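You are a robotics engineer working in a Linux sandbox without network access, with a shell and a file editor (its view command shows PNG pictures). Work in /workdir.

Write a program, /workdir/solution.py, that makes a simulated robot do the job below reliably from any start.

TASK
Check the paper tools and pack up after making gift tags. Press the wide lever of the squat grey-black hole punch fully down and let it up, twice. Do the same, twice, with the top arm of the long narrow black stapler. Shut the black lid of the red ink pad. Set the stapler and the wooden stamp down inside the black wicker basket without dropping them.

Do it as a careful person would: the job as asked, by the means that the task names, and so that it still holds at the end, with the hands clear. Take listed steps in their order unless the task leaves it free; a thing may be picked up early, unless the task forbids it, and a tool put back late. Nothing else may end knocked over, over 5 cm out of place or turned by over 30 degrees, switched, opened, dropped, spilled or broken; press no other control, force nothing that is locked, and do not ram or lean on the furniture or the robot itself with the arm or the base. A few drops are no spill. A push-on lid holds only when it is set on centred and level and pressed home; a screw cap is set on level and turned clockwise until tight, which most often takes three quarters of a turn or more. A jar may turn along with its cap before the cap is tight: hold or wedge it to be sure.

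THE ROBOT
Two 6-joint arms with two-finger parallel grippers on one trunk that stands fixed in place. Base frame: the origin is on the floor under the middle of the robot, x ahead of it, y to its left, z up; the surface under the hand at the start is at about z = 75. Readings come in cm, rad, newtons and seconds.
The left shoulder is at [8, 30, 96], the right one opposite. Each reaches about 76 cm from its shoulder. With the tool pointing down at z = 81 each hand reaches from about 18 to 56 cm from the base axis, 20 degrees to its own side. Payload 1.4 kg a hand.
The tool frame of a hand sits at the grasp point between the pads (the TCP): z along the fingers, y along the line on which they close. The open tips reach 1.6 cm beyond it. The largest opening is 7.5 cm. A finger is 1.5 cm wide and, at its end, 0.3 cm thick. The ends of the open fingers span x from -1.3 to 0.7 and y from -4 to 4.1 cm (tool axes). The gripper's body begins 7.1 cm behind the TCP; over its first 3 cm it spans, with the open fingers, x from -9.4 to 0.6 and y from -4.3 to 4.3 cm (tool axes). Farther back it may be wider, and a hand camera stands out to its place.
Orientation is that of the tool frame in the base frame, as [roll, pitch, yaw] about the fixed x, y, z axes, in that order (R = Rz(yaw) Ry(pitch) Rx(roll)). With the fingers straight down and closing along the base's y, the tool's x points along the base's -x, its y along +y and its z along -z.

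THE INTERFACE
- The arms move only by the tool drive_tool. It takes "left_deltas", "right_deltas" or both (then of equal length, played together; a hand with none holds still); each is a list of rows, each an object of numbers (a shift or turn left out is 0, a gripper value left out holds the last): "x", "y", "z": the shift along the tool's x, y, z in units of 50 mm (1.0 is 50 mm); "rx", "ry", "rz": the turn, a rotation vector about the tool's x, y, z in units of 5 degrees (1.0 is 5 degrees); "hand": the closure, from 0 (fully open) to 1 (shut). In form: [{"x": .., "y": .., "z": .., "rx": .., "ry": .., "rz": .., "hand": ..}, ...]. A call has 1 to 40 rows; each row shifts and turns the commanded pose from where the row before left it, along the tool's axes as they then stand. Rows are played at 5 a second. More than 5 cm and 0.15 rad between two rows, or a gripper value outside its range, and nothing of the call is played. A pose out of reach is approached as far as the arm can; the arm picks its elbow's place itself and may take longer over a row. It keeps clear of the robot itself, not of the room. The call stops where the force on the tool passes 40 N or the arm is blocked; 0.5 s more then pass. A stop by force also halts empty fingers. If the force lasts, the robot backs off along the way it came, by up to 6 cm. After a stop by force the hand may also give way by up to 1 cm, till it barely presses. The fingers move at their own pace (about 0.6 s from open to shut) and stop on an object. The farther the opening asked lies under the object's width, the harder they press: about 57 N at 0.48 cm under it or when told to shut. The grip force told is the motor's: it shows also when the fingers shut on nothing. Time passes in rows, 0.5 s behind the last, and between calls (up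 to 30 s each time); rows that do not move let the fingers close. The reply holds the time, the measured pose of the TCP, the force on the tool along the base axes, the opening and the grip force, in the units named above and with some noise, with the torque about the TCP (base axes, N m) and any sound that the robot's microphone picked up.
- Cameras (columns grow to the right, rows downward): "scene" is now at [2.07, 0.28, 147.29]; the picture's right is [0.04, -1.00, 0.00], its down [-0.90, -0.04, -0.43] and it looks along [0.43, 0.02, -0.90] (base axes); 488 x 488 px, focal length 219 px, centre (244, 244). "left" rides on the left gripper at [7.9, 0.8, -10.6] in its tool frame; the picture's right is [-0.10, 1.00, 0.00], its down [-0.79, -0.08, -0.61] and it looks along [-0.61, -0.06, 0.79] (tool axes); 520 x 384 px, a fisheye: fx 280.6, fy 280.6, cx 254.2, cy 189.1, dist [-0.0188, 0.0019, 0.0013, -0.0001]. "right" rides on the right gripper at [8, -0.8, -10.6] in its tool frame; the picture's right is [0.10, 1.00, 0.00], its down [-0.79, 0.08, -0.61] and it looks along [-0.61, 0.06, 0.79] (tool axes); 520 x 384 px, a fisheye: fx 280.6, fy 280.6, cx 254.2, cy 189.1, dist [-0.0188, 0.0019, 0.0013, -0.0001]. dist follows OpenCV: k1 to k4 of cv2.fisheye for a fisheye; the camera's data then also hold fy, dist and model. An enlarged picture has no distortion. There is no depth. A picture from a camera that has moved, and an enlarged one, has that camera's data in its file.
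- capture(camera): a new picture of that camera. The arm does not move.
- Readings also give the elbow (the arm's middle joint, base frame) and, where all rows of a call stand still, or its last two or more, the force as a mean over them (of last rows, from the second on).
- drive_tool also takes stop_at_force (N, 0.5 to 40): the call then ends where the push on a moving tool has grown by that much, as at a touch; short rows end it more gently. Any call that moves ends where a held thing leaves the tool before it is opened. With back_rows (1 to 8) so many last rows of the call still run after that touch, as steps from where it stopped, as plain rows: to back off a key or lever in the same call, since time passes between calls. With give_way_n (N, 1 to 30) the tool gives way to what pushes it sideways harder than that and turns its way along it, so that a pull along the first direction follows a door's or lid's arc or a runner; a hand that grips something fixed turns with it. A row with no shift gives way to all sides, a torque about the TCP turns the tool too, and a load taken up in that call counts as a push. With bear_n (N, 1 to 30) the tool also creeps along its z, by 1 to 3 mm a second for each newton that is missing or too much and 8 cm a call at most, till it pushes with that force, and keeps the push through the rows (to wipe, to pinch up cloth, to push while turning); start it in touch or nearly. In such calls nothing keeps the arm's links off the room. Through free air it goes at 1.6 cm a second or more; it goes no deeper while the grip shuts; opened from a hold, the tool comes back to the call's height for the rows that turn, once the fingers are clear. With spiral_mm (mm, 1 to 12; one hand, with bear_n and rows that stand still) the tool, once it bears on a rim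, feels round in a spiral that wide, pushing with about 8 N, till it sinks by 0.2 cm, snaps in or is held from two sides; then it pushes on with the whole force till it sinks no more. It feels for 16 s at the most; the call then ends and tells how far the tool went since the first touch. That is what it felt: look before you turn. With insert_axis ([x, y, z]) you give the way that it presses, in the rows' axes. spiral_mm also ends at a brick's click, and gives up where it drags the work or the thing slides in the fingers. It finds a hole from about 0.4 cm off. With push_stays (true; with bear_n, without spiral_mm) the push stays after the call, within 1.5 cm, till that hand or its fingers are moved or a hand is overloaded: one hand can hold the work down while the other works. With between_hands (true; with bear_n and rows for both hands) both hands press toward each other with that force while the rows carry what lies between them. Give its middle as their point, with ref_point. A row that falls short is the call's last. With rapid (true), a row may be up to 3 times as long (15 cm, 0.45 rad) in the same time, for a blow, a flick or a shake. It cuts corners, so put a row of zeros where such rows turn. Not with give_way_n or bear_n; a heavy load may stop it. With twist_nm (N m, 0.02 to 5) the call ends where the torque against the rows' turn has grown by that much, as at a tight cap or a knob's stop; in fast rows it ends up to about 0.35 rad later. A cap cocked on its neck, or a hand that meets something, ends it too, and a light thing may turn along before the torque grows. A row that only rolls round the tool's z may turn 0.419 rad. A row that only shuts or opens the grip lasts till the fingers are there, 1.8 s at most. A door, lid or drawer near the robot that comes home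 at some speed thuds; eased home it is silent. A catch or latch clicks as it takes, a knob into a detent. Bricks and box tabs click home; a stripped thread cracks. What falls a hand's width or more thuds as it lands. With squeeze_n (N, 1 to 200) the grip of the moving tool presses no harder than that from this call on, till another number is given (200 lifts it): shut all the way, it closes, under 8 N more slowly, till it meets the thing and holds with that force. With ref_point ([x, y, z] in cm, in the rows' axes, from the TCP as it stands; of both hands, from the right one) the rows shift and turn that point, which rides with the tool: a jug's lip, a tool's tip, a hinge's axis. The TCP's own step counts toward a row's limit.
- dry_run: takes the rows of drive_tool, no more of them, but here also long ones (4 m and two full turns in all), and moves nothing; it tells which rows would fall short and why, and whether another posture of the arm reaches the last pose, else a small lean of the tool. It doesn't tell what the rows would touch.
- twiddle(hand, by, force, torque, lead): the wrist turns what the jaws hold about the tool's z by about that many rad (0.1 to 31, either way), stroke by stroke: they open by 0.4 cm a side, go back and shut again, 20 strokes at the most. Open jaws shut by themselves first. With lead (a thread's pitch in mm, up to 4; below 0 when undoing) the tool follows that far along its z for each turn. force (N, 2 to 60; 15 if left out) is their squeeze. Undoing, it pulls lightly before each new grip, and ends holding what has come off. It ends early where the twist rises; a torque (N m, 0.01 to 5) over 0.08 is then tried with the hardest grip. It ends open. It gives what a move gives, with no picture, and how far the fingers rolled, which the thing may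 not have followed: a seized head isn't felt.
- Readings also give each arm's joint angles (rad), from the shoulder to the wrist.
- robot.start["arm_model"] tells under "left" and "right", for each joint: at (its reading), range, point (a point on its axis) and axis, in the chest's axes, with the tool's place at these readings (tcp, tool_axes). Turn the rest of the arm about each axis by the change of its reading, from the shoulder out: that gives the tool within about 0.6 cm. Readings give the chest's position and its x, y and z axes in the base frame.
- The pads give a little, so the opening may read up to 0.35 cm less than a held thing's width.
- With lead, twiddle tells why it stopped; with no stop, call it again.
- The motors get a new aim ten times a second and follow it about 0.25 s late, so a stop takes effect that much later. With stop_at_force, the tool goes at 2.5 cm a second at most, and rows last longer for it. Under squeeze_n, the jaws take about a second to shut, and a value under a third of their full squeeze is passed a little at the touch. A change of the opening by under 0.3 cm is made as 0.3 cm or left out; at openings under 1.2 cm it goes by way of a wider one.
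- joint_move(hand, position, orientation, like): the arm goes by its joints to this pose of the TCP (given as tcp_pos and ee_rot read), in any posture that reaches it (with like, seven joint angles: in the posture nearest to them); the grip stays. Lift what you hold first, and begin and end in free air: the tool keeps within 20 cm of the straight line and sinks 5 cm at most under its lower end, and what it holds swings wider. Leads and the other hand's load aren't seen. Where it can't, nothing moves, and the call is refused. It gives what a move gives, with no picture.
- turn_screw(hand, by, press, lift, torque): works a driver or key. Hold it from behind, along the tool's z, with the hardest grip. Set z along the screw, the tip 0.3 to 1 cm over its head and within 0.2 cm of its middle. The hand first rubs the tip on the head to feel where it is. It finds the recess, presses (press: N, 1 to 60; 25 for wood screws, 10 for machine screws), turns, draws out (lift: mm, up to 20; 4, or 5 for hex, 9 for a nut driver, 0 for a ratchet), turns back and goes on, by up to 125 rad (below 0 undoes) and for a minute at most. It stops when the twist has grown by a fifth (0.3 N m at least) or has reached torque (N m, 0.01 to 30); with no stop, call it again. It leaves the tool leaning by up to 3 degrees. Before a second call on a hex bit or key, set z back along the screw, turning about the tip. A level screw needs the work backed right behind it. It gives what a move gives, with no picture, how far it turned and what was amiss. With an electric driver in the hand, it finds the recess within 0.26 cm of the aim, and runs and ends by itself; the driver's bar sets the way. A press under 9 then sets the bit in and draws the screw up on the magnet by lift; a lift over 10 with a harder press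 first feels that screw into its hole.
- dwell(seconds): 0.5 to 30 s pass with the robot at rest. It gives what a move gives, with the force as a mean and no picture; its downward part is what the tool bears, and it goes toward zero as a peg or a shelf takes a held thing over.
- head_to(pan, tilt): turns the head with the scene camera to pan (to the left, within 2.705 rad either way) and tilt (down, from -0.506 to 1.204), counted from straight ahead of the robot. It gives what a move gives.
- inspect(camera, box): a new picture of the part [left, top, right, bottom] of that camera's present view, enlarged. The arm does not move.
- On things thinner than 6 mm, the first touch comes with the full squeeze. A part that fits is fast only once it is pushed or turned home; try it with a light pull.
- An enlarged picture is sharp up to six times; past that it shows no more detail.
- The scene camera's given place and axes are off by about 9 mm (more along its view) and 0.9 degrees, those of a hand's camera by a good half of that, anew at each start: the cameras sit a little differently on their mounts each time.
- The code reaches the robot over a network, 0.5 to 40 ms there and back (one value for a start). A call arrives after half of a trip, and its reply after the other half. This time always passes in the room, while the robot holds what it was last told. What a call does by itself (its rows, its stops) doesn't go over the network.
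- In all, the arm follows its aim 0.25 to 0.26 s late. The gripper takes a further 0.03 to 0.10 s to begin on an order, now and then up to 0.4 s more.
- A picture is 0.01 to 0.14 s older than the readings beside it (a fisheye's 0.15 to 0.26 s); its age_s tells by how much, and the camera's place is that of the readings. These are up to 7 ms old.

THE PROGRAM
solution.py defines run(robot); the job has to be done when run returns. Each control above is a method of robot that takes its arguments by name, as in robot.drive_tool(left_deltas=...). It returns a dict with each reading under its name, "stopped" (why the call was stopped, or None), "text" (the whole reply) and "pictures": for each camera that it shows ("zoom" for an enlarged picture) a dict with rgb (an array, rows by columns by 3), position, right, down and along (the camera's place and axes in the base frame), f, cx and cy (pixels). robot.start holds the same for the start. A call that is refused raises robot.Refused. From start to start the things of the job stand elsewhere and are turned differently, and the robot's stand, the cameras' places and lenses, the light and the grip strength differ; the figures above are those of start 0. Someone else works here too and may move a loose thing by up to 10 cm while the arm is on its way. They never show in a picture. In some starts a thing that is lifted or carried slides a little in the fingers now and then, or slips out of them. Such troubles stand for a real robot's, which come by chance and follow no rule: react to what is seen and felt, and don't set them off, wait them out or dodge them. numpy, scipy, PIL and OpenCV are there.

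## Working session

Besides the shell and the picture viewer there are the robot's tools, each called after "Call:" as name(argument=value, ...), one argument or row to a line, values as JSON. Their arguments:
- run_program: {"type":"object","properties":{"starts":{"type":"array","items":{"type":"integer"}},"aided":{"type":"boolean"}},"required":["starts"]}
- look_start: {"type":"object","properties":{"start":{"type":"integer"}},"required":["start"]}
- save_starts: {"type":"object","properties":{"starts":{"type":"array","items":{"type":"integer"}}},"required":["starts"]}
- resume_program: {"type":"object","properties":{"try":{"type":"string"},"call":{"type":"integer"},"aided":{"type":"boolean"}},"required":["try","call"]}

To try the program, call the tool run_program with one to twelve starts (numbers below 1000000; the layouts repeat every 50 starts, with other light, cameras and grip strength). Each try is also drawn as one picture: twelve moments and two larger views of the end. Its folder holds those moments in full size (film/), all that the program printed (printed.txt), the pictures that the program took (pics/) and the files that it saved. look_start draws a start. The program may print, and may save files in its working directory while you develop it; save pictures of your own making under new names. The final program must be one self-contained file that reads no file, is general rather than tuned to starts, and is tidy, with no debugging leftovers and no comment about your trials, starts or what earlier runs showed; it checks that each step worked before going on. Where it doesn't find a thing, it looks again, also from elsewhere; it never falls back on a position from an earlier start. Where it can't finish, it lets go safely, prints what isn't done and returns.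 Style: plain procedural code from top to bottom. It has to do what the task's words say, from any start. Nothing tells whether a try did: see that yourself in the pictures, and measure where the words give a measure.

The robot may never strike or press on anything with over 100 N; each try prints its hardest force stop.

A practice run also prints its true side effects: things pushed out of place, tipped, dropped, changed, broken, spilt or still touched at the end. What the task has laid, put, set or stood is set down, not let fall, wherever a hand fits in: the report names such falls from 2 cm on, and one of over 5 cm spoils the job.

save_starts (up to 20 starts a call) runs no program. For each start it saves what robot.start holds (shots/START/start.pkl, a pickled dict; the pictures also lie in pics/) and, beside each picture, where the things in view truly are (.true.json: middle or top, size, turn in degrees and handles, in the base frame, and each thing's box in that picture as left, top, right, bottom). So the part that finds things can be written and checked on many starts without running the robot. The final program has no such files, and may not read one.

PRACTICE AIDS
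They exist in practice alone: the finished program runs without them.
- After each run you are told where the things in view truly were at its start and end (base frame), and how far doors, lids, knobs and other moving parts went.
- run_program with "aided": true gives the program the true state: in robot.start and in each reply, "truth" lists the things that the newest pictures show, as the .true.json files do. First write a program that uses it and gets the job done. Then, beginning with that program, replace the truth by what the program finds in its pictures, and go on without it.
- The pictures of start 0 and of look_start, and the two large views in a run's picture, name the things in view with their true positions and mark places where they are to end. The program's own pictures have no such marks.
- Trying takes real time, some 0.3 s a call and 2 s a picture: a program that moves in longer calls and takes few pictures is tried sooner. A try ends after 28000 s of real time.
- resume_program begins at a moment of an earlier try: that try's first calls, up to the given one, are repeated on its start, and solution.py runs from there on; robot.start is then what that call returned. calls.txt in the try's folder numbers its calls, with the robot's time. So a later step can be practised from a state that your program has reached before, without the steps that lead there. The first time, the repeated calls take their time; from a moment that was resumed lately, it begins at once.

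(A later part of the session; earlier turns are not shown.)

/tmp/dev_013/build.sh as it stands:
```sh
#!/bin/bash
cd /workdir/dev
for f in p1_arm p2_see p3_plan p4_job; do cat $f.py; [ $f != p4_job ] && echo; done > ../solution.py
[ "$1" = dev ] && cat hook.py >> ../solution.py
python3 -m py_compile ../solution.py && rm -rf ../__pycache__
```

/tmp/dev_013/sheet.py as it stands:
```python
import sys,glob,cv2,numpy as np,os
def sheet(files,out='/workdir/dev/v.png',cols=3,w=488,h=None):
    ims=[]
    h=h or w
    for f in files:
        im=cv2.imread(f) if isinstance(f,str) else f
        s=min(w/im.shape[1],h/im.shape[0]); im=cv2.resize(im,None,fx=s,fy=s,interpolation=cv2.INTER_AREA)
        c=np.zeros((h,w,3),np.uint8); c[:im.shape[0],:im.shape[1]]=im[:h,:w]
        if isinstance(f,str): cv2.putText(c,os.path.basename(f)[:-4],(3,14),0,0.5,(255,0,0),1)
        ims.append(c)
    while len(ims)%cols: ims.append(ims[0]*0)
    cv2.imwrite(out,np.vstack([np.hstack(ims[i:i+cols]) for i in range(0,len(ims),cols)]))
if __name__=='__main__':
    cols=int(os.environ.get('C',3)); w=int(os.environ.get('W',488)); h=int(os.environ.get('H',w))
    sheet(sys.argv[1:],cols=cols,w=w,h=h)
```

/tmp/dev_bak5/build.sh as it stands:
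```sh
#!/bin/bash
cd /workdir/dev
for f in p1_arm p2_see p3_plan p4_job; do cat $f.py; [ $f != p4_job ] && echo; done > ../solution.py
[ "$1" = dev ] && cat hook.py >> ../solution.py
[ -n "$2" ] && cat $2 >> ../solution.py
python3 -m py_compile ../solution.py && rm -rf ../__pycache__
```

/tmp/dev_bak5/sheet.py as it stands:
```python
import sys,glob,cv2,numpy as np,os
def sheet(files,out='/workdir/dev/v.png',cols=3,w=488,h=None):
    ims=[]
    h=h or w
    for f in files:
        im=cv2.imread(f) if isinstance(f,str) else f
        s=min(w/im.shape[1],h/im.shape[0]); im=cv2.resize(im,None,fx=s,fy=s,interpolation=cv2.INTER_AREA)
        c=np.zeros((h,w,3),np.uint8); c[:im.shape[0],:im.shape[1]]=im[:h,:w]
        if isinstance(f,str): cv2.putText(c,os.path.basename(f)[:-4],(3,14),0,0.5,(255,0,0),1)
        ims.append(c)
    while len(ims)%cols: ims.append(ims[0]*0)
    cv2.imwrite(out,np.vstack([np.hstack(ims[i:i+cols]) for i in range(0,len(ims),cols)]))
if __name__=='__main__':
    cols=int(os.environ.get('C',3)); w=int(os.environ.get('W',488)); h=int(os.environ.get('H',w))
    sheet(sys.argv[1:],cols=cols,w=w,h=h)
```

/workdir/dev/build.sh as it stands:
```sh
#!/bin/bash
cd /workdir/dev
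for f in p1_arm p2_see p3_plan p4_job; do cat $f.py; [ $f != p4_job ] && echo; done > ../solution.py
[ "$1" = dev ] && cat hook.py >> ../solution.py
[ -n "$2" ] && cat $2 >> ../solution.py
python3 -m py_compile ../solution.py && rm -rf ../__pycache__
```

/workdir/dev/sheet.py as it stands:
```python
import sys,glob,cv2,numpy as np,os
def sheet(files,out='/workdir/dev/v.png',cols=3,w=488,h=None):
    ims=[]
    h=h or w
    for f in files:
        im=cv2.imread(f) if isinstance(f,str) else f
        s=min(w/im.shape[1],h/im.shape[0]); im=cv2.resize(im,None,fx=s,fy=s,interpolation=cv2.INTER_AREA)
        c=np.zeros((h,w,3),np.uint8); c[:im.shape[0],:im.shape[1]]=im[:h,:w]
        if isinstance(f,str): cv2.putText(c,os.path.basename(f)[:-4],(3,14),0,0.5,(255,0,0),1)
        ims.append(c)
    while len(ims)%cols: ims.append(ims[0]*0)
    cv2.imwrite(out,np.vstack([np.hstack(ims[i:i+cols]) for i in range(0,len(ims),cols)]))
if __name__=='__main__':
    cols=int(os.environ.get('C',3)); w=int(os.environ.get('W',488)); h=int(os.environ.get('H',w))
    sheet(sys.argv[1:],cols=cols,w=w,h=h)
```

View /workdir/runs/029_start39/film.png

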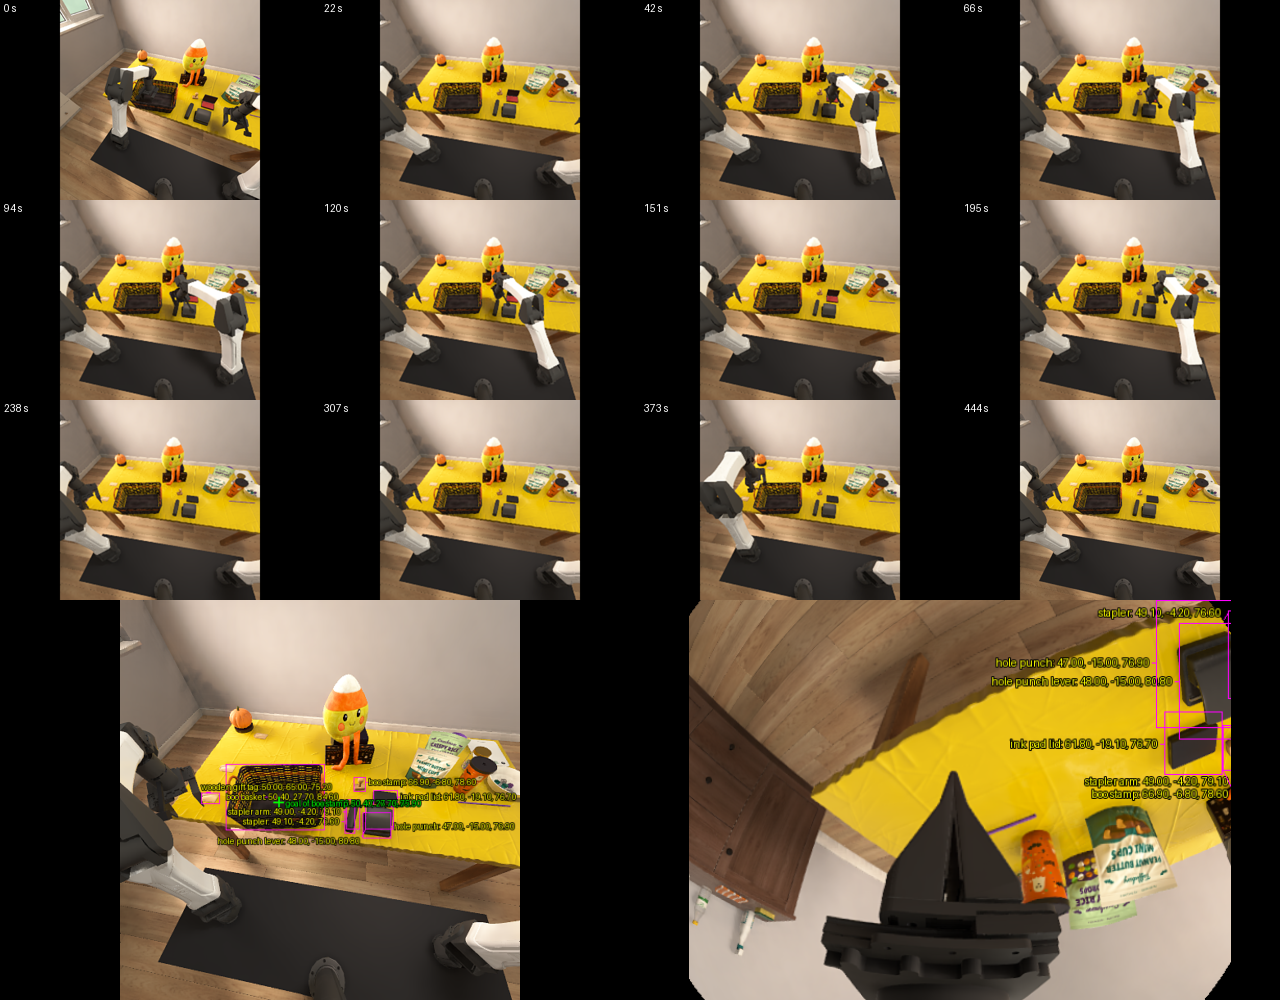

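```bash
cd /workdir; P=runs/029_start39/pics; C=3 W=520 H=384 python3 dev/sheet.py $P/128_zoom.png $P/135_left.png $P/145_left.png $P/155_left.png $P/165_left.png $P/174_left.png; cat dev/hook.py; cat dev/t7.py
```

```text
# ======== DEV HOOK
import pickle, time
TN={PUNCH:('hole punch',-90),STAPLER:('stapler',0),PAD:('ink pad',90),STAMP:('boo stamp',0),BASKET:('boo basket',0)}
D={'T':{},'log':[],'views':[],'job':None}
def say(*a):
    t=D['job']['reading'].get('t',0) if D['job'] else 0
    D['log'].append((f'{t:.0f} '+' '.join(str(x) for x in a)).replace('np.float64','').replace(', ',',').replace('.0,',',').replace('.0]',']').replace("'",''))
def rr(v,n=1): return np.round(np.asarray(v,float),n).tolist()
def terr(th):
    if th is None: return 'None'
    t=D['T'].get(TN[th['name']][0])
    y=np.degrees(np.arctan2(th['rot'][1,0],th['rot'][0,0]))
    if not t: return f"{th['name'][-5:]}@{rr(th['pos'][:2])}{y:.0f}"
    y=(y-t['yaw']-TN[th['name']][1]+180)%360-180
    if th['name'] in(STAMP,BASKET): y=(y+90)%180-90
    return f"{th['name'][-5:]}{rr(th['pos'][:2]-t['centre'][:2])}{y:.0f}"+('' if is_upright(th) else 'LYING')
def now(k): return D['T'].get(k,{}).get('now')
class Spy:
    def __init__(s,r): s.r=r; s.start=r.start; s.Refused=r.Refused; s.n=0; s.note(r.start)
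    def note(s,o):
        for t in o.get('truth') or []:
            old=D['T'].get(t['name'])
            if old and 'size' in t and 'tag' not in t['name'] and (np.linalg.norm(np.array(old['centre'])-t['centre'])>0.5 or abs(old.get('tilt',0)-t.get('tilt',0))>5) and not any(len(l) for l in D['job']['load'].values()) or old and t['name']=='boo basket' and np.linalg.norm(np.array(old['centre'])-t['centre'])>0.15:
                say('  MOVED',t['name'],old['centre'],old['yaw'],'->',t['centre'],t['yaw'],'tilt',t.get('tilt'),'call',s.n)
            D['T'][t['name']]=t
    def __getattr__(s,k):
        def f(**a):
            o=getattr(s.r,k)(**a); s.n+=1; s.note(o); D['n']=s.n
            if o.get('stopped') and 'as much as was asked' not in o['stopped']: say('  STOP',s.n,str(o['stopped'])[:230])
            for l in o.get('text','').split('\n'):
                if 'out of reach' in l or 'slip' in l or 'slid' in l: say('  REACH',s.n,l[:200])
                if any(w in l.lower() for w in('sound','heard','click','thud')): say('  SND',s.n,l[7:40])
            return o
        return f
def wrap(name,after=None,before=None):
    f=globals()[name]
    def g(*a,**k):
        if before: before(*a,**k)
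        r=f(*a,**k)
        if after: after(r,*a,**k)
        return r
    globals()[name]=g
def tilt(rot): return int(np.degrees(np.arccos(-rot[2,2])))
def keep(tag,view,things):
    im=view['rgb'][...,::-1].copy(); im[view['hidden']]=im[view['hidden']]*.7+40
    for th,col in things:
        if th is not None:
            for q in project(view,outline(th,view['position'],140)[0]): cv2.circle(im,tuple(np.clip(q,-999,999).astype(int).tolist()),1,col,-1)
    cv2.imwrite(f"v{D['n']:03d}_{tag}.jpg",im)
wrap('get_ready',before=lambda job:D.update(job=job),after=lambda r,job:say('mount',{h:(round(m[0],2),rr(m[1])) for h,m in job['mount'].items()}))
wrap('locate',lambda r,job,names:(say('locate',D['n'],' '.join(terr(job['things'].get(n)) for n in names)),keep('head',r,[(t,(0,0,255)) for t in job['things'].values()])))
wrap('hand_view',lambda r,job,h:D.update(hv=r,hvp=pose_of(job,h)))
wrap('fit_from_hand',lambda r,*a:D.update(fit=max(r,D.get('fit',(-9,)),key=lambda f:f[0])))
def _s(r,job,h,th):
    sc,f=D.pop('fit')
    say('sight',D['n'],h,terr(f),'z',round(f['pos'][2]-f['rest']-TABLE,1),round(sc,2),'mount',round(job['mount'][h][0],2)); keep('hand',D['hv'],[(th,(255,0,0)),(f,(0,0,255))])
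    pickle.dump(({k:D['hv'][k] for k in D['hv'] if k not in('cloth','wood','solid','dark','red','weave','grey','pale')},D['hvp'],th),open(f"s{D['n']:03d}.pkl",'wb'))
wrap('sight_from_hand',_s)
def _c(r,job,h,th):
    say('check',D['n'],r is not None,terr(th),r is not None and rr(r)); keep('chk',D['hv'],[(th,(255,0,0))])
    pickle.dump(({k:D['hv'][k] for k in D['hv'] if k not in('cloth','wood','solid','dark','red','weave','grey','pale')},D['hvp'],th,D['T'].get(TN[th['name']][0])),open(f"c{D['n']:03d}.pkl",'wb'))
wrap('last_look',_c)
wrap('approach',lambda r,job,n,p:say('plan',D['n'],n,r and (r['hand'],round(r['cost'],1),tilt(r['rot']),r.get('to_basket',''))))
wrap('plan_route',lambda r,job,h,*a:say('  ROUTE',D['n'],h,round(r[0],1)) if r[0]>30 else None)
def _t(r,job,h):
    D.setdefault('pp',[]).append(f"{r-TABLE:.2f}/{job['reading'][h+'_ft_force'][2]:.0f}N/{max(now('hole punch lever') or 0,now('stapler arm') or 0)}")
wrap('tip_height',_t)
wrap('press_once',lambda r,job,p:say('press',r,round(p['bottom'][2]-TABLE,2),D.pop('pp',None),'up',now('hole punch lever'),now('stapler arm')))
wrap('sweep_lid',lambda r,job,p:say('lid',D['n'],r,now('ink pad lid'),D.pop('pp',None)))
wrap('inspected',lambda r,*a:say('  insp',terr(r[1]),round(r[0],2),int(np.degrees(r[1].get('lid',0))) or ''))
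wrap('pick_up',lambda r,job,n,p:say('pick',D['n'],n,bool(r),'w',opening_of(job,p['hand']),D['T'].get(TN[n][0],{}).get('centre'),D['T'].get(TN[n][0],{}).get('tilt')))
wrap('follow',lambda r,job,h,*a,**k:D.setdefault('zz',[]).append(f"{pose_of(job,h)[0][2]-job['aim'][h][0][2]:.1f}/{pose_of(job,h)[0][2]-TABLE:.1f}/{job['reading'][h+'_ft_force'][2]:.0f}N/{(D['T'].get(TN[D['nm']][0],{}).get('foot_top_z') or [0])[0]-75:.1f}") if D.get('nm') else None)
def _d(r,job,th,g,tb):
    n=th['name']; t=D['T'].get(TN[n][0],{})
    say('down',D['n'],r,tb,'F',rr(job['reading'][g['hand']+'_ft_force'],0),'w',opening_of(job,g['hand']),terr(job['things'].get(n)),t.get('foot_top_z'),t.get('tilt'),now('stapler arm'))
wrap('set_down',_d,lambda job,th,*a:D.update(held=th['name']))
wrap('lower',lambda r,job,h,p:(D.update(nm=None),say('   lower',r,rr(pose_of(job,h)[0]-p),D.pop('zz')[-6:])),lambda *a:D.update(nm=D['held']))
wrap('find_in_basket',lambda r,job,n:say('inbasket',D['n'],terr(r)))
wrap('search_from_above',lambda r,job,h,n:(say('above',D['n'],h,terr(job['things'].get(n)),round(D.pop('fit',[0])[0],2)),keep('above',D['hv'],[(job['things'].get(n),(0,0,255))])))
def _b(job,h,*a,**k): D['b0']=(D['T'].get('boo basket',{}).get('centre'),job['aim'][h],pose_of(job,h))
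def _a(r,job,h,*a,**k):
    c0,aim0,p0=D['b0']; c1=D['T'].get('boo basket',{}).get('centre')
    if c0 and np.linalg.norm(np.array(c0)-c1)>0.12:
        say('  NUDGE',D['n'],h,rr(np.array(c1)-c0),rr(p0[0]),rr(pose_of(job,h)[0]),len(job['load'][h]))
        pickle.dump((h,aim0,p0,D['path'],pose_of(job,h),dict(job['things']),dict(D['T']),job['load'][h],opening_of(job,h)),open(f"n{D['n']:03d}.pkl",'wb'))
wrap('follow',_a,_b)
wrap('in_steps',lambda r,*a:D.update(path=r))
_run=run
def run(robot):
    t0=time.time()
    try: _run(Spy(robot))
    finally:
        say('end calls',D.get('n'),'wall',int(time.time()-t0)); open('log.txt','w').write('\n'.join(D['log'])+'\n')
def _lag(r,job,h,*a):
    p,R=pose_of(job,h); say('   lag',h[0],'r',int(np.linalg.norm((p-SLEW_AXIS[h])[:2])),'z',int(p[2]-TABLE),'tilt',tilt(R),'L' if len(job['load'][h]) else '-',rr(lag_of(job,h)),int(np.degrees(np.linalg.norm(turn_between(R,job['aim'][h][1])))))
wrap('travel',_lag)
# offline planning test on the true layouts
import sys,time,pickle,json,glob; sys.path.insert(0,'/workdir/dev')
exec(''.join(open(f'/workdir/dev/{f}.py').read() for f in('p1_arm','p2_see','p3_plan')))
TN={PUNCH:('hole punch',-90),STAPLER:('stapler',0),PAD:('ink pad',90),STAMP:('boo stamp',0),BASKET:('boo basket',0)}
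def layout(s):
    T={}
    for f in glob.glob(f'/workdir/shots/{s}/pics/*.true.json'): T.update({t['name']:t for t in json.load(open(f))['things']})
    S=pickle.load(open(f'/workdir/shots/{s}/start.pkl','rb'))
    job=dict(reading=S,head_picture=S['pictures']['scene'],head_error=np.zeros(3),packed={},poor_looks=[],load={h:NO_LOAD for h in HANDS})
    map_table(job)
    job['things']={n:new_thing(n,*T[k]['centre'][:2],np.radians(T[k]['yaw']+o)) for n,(k,o) in TN.items()}
    job['things'][PAD]['lid']=np.radians(100)
    cells=grid(*map(np.arange,ROOM_SIZE))+ROOM_ORIGIN; filled=np.zeros(len(cells),bool)
    for k,t in T.items():
        if 'size' in t and k not in [v[0] for v in TN.values()] and t['centre'][2]>75 and max(t['size'])<60:
            sz=np.array(t['size'])/2*[.85,.85,1]
            filled|=(np.abs((cells-t['centre'])@about(2,np.radians(t['yaw'])))<sz).all(1)
    filled=filled.reshape(ROOM_SIZE); filled[-1,-1,0]=True
    job['clutter']=distance_transform_edt(~filled).astype(np.float32)-.5
    return job,T
def tilt(rot): return int(np.degrees(np.arccos(-rot[2,2])))
if __name__=='__main__':
  for s in map(int,sys.argv[1:]):
    job,T=layout(s); t0=time.time(); out=[]
    for n in (PUNCH,STAPLER):
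        p=min((plan_press(job,h,n) for h in HANDS),key=lambda p:p['cost']); out.append(f"{p['hand'][0]}{p['cost']:.0f}/{tilt(p['rot'])}")
    p=min((plan_lid(job,h,PAD) for h in HANDS),key=lambda p:p['cost']); out.append(f"lid {p['hand'][0]}{p['cost']:.0f}/{tilt(p['rot'])}>{tilt(p['sweep'][-1][1])}")
    job['things'][PAD]['shape']=pad_shape(0.)
    for n in (STAPLER,STAMP):
        out.append('|')
        for k in range(3):
            p=min((plan_carry(job,h,n) for h in HANDS),key=lambda p:p['cost'])
            if p['cost']==np.inf: out.append('NONE'); break
            out.append(f"{p['hand'][0]}{p['cost']:.0f}({p['placing']['cost']:.0f})/{tilt(p['rot'])}{'B' if p['to_basket'] else str(p['placing']['thing']['pos'][:2].round().astype(int))}")
            job['things'][n]=p['placing']['thing']
            if p['to_basket']: job['packed'][n]=1; break
    print(s,' '.join(out),f'{time.time()-t0:.0f}s',flush=True)
```

View /workdir/dev/v.png

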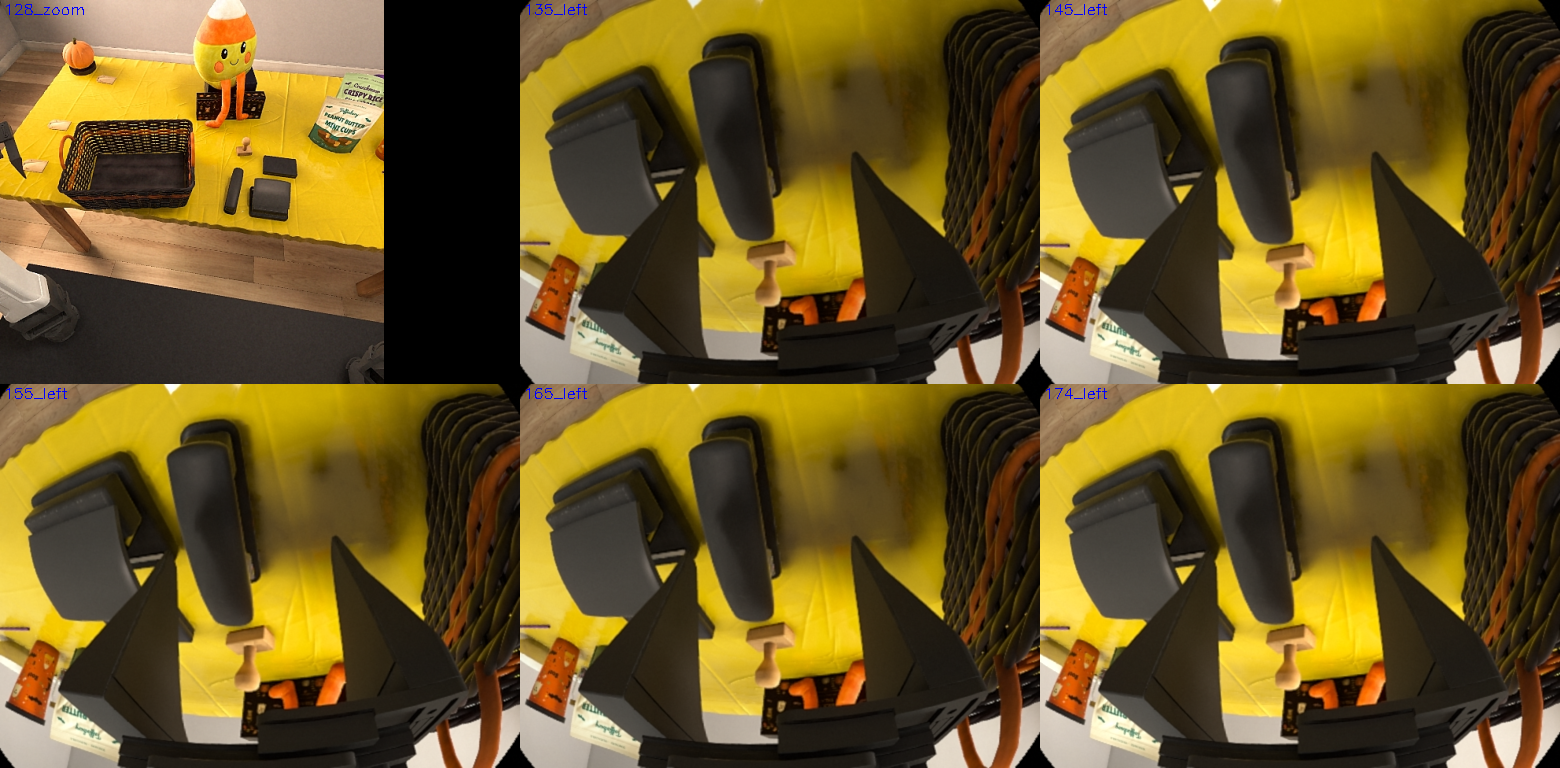

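```bash
cd /workdir; dev/build.sh dev; cat dev/sum.sh
```

```text
#!/bin/bash
# compact digest of run logs: sum.sh 013
for d in /workdir/runs/$1_start*; do echo "== ${d##*/} $(tail -1 $d/log.txt)"
grep -E "${2:-STOP|MOVED|ROUTE|None|False [0-9w]|LYING|pick|down|lower}" $d/log.txt | cut -c1-${3:-170}; done
```

Call:
run_program(
  starts=[39],
  aided=true,
)

```text
start 39: the program ran to its end; ended at 437 s after 157 calls; force stops 0; side effects: none; picture: runs/030_start39/film.png
truly, at the start (base frame, cm): hole punch lever middle [48.0, -15.0, 80.8], turned to -0.0 degrees (shut 0.0, open 16.0); stapler arm middle [49.0, -4.2, 79.1], turned to -0.0 degrees (shut 0.0, open 9.0); ink pad lid middle [66.9, -19.0, 79.4], turned to 100.0 degrees (shut 0.0, open 180.0); stapler middle [49.1, -4.2, 76.6], turned 173.0 degrees; boo basket middle [50.4, 27.7, 84.6], turned -80.0 degrees; boo stamp middle [66.9, -6.8, 78.6], turned 104.0 degrees; hole punch middle [47.0, -15.0, 76.9], turned 90.0 degrees; ink pad middle [62.0, -19.0, 75.7], turned -90.0 degrees; pouch of peanut butter cups middle [75.5, -37.5, 84.7], turned -112.0 degrees; wooden gift tag middle [50.0, 65.0, 75.2], turned -90.0 degrees; tumbler lid middle [73.5, -56.5, 92.0], turned -80.0 degrees; halloween tumbler middle [73.5, -56.5, 83.6], turned -80.0 degrees
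truly, at the end (base frame, cm): hole punch lever middle [48.0, -15.0, 80.8], turned to -0.0 degrees (shut 0.0, open 16.0); stapler arm middle [49.0, -4.2, 79.1], turned to -0.0 degrees (shut 0.0, open 9.0); ink pad lid middle [61.8, -19.0, 76.7], turned to -0.0 degrees (shut 0.0, open 180.0); stapler middle [49.1, -4.2, 76.6], turned 173.0 degrees; boo basket middle [50.4, 27.7, 84.6], turned -80.0 degrees; boo stamp middle [66.9, -6.8, 78.6], turned 104.0 degrees; wooden gift tag middle [50.0, 65.0, 75.2], turned -90.0 degrees; hole punch middle [47.0, -15.0, 76.9], turned 90.0 degrees
truly, parts that move: hole punch lever turns from 0 (shut) to 16 (open) degrees: -0 at the start, -0 to 16 on the way, -0 at the end; stapler arm turns from 0 (shut) to 9 (open) degrees: -0 at the start, -0 to 9 on the way, -0 at the end; ink pad lid turns from 0 (shut) to 180 (open) degrees: 100 at the start, -0 to 100 on the way, -0 at the end; bath bomb box flap turns from 0 (shut) to 150 (open) degrees: 0 at the start, 0 to 0 on the way, 0 at the end
Not done: set the stapler in the basket; set the stamp in the basket
```

```bash
cd /workdir; cut -c1-170 runs/030_start39/log.txt | grep -v insp | sed -n 1,60p; ls runs/030_start39 | head -60
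```

```text
17 mount {left: ((0.41),[-0.7,0.1,0.9]),right: ((0.51),[1.2,-0.1,-1.6])}
17 locate 18 asket[-0.5,-2.2]-0 k pad[-0.6,-2.1]-0 punch[-0.5,-2.1]0 apler[-0.5,-2.1]0 stamp[-0.6,-2.1]-0
29    lag r r 39 z 13 tilt 8 - [-0.2,0.1,-0.7] 0
30 sight 22 right punch[0.4,0.6]-2 z 0.4 0.82 mount 0.51
33    lag r r 41 z 13 tilt 8 - [0,0.1,-0.3] 0
34 sight 26 right punch[0.2,0.7]-2 z 0.5 0.78 mount 0.51
34 plan 26 hole punch (right,(0.1),8,)
38    lag r r 47 z 11 tilt 8 - [-0,-0.2,-0.7] 0
42 check 33 True punch[0.2,0.7]-2 [-0.1,-0.2,0]
48   SND 37 thud
58 press True 5.76 [6.01/12N/8.1,5.53/18N/11.4,5.02/21N/15.3,4.78/24N/16.0] up -0.0 -0.0
61 check 44 True punch[0.2,0.7]-2 [-0.1,-0.1,0.1]
68   SND 48 thud
77 press True 5.76 [6.03/12N/8.1,5.47/18N/11.8,5.00/20N/15.2,4.69/25N/16.0] up -0.0 -0.0
84    lag r r 29 z 25 tilt 11 - [-0.2,-0.1,0.2] 0
84 locate 53 asket[0.5,0.6]-0 k pad[0.5,0.7]-0 punch[0.5,0.7]0 apler[0.5,0.8]-0 stamp[0.6,0.8]1
94    lag r r 46 z 13 tilt 20 - [-0.3,-0.3,-0.6] 0
94 sight 57 right apler[0.1,1]-0 z 0.7 0.96 mount 0.51
94 plan 57 stapler (right,(1.2),20,)
99    lag r r 53 z 9 tilt 19 - [0.1,-0.1,0.6] 0
100 check 61 True apler[0.1,1]-0 [-0,-0.3,0.1]
108   SND 65 thud
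120 press True 4.93 [5.31/13N/4.3,4.64/18N/6.9,4.00/22N/9.0,3.88/25N/9.0] up -0.0 -0.0
123 check 73 True apler[0.1,1]-0 [-0,-0.3,0.1]
131   SND 77 thud
142 press True 4.93 [5.28/13N/4.3,4.51/18N/7.7,4.01/21N/9.0,3.85/26N/9.0] up -0.0 -0.0
151    lag r r 29 z 26 tilt 12 - [0.1,-0.3,-0] 0
151 locate 82 asket[0.3,0.7]-0 k pad[0.3,0.8]-0 punch[0.3,0.9]0 apler[0.3,0.9]-0 stamp[0.3,0.9]2
162    lag r r 55 z 8 tilt 50 - [-0.3,-0.3,-1] 1
163 sight 87 right k pad[-0.1,0.3]-2 z 1.2 0.85 mount 0.51
163 plan 87 ink pad (right,(7.8),50,)
170    lag r r 62 z 12 tilt 51 - [-0.2,-0.3,-1.3] 1
172 check 93 True k pad[-0.1,0.3]-2 [0.1,0,-0.1]
182   SND 96 click
189 lid 98 True -0.0 None
196    lag r r 29 z 25 tilt 12 - [-0,-0.4,0.1] 0
196 locate 100 asket[0.3,0.7]-0 k pad[-0,0.7]-0 punch[0.3,0.8]0 apler[0.3,0.9]-0 stamp[0.3,0.9]2
196 locate 102 asket[0.3,0.7]-0 k pad[0.3,0.7]179 punch[0.3,0.8]0 apler[0.3,0.9]-0 stamp[0.3,0.9]3
218    lag l r 51 z 9 tilt 16 - [0.2,-0,0.4] 0
218 sight 107 left apler[0.1,-1.8]-178 z -0.1 0.75 mount 0.42
218 plan 107 stapler None
231    lag l r 29 z 25 tilt 11 - [0.1,0,0.1] 0
231 locate 110 asket[0.3,0.7]-0 k pad[0.3,0.7]180 punch[0.3,0.8]1 apler[0.3,0.9]-0 stamp[0.4,0.9]3
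252    lag l r 51 z 9 tilt 16 - [0.2,-0,0.3] 0
253 sight 115 left apler[0.1,-2]-178 z -0.0 0.75 mount 0.42
253 plan 115 stapler None
266    lag l r 29 z 25 tilt 11 - [-0,-0.1,0.1] 0
266 locate 118 asket[0.3,0.7]-0 k pad[0.3,0.7]180 punch[0.3,0.8]1 apler[0.3,0.9]-0 stamp[0.3,0.9]4
286    lag l r 51 z 9 tilt 15 - [0.3,-0.1,0.8] 1
287 sight 123 left apler[0.2,-2]-177 z -0.1 0.74 mount 0.42
287 plan 123 stapler None
300    lag l r 29 z 25 tilt 11 - [0.1,0,0.2] 0
300 locate 126 asket[0.3,0.7]-0 k pad[0.3,0.7]180 punch[0.3,0.8]1 apler[0.3,0.9]-0 stamp[0.4,0.9]3
321    lag l r 51 z 10 tilt 16 - [0.2,0.1,0.2] 0
322 sight 131 left apler[0,-1.9]-178 z -0.0 0.76 mount 0.42
322 plan 131 stapler None
334    lag l r 29 z 25 tilt 11 - [0,-0,0.2] 0
334 locate 134 asket[0.3,0.7]-0 k pad[0.3,0.7]180 punch[0.3,0.8]1 apler[0.3,0.9]-0 stamp[0.4,0.9]1
355    lag l r 51 z 9 tilt 16 - [0.2,-0.2,0.5] 0
356 sight 139 left apler[0.1,-1.8]-178 z -0.0 0.76 mount 0.42
c033.pkl
c044.pkl
c061.pkl
c073.pkl
c093.pkl
calls.txt
film
film.png
log.txt
pics
printed.txt
s022.pkl
s026.pkl
s057.pkl
s087.pkl
s107.pkl
s115.pkl
s123.pkl
s131.pkl
s139.pkl
s147.pkl
s155.pkl
solution.py
v018_head.jpg
v022_hand.jpg
v026_hand.jpg
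v033_chk.jpg
v044_chk.jpg
v053_head.jpg
v057_hand.jpg
v061_chk.jpg
v073_chk.jpg
v082_head.jpg
v087_hand.jpg
v093_chk.jpg
v100_head.jpg
v102_head.jpg
v107_hand.jpg
v110_head.jpg
v115_hand.jpg
v118_head.jpg
v123_hand.jpg
v126_head.jpg
v131_hand.jpg
v134_head.jpg
v139_hand.jpg
v142_head.jpg
v147_hand.jpg
v150_head.jpg
v155_hand.jpg
```

```bash
cd /workdir; P=runs/030_start39; C=2 W=780 H=576 python3 dev/sheet.py $P/v107_hand.jpg $P/pics/006_left.png $P/v057_hand.jpg $P/pics/012_right.png; cat dev/t11.py
```

```text
# regression: saved hand sights
exec(open('/workdir/dev/t7.py').read().split("if __name__")[0])
from sheet import sheet
import re
ims=[];seen=set();out=[]
for f in sorted(sum([glob.glob(f'/workdir/runs/{p}/s[0-9]*.pkl') for p in sys.argv[1:]],[])):
    v,(pos,rot),th=pickle.load(open(f,'rb')); v.update(colour_maps(v['rgb']))
    key=(f.split('/')[-2],th['name'],tilt(rot)//3)
    if key in seen: continue
    seen.add(key)
    th=dict(th,colours=COLOURS[th['name']],rest=th.get('rest',0.),level=TABLE)
    sc,t=fit_from_hand(v,th,rot)
    out.append(f"{key[0][9:]} {th['name'][-5:]} {tilt(rot)} {(t['pos']-th['pos']).round(1)} {sc:.2f}".replace('  ',' '))
    im=v['rgb'][...,::-1].copy()
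    for q in project(v,outline(t,v['position'],140)[0]): cv2.circle(im,tuple(q.astype(int).tolist()),1,(0,0,255),-1)
    cv2.putText(im,f"{f[14:-4]} {sc:.2f}",(5,20),0,.7,(255,0,0),2); ims.append((sc,im))
print(' | '.join(out))
sheet([im for sc,im in sorted(ims,key=lambda a:a[0])[:8]],cols=4,w=400,h=296)
```

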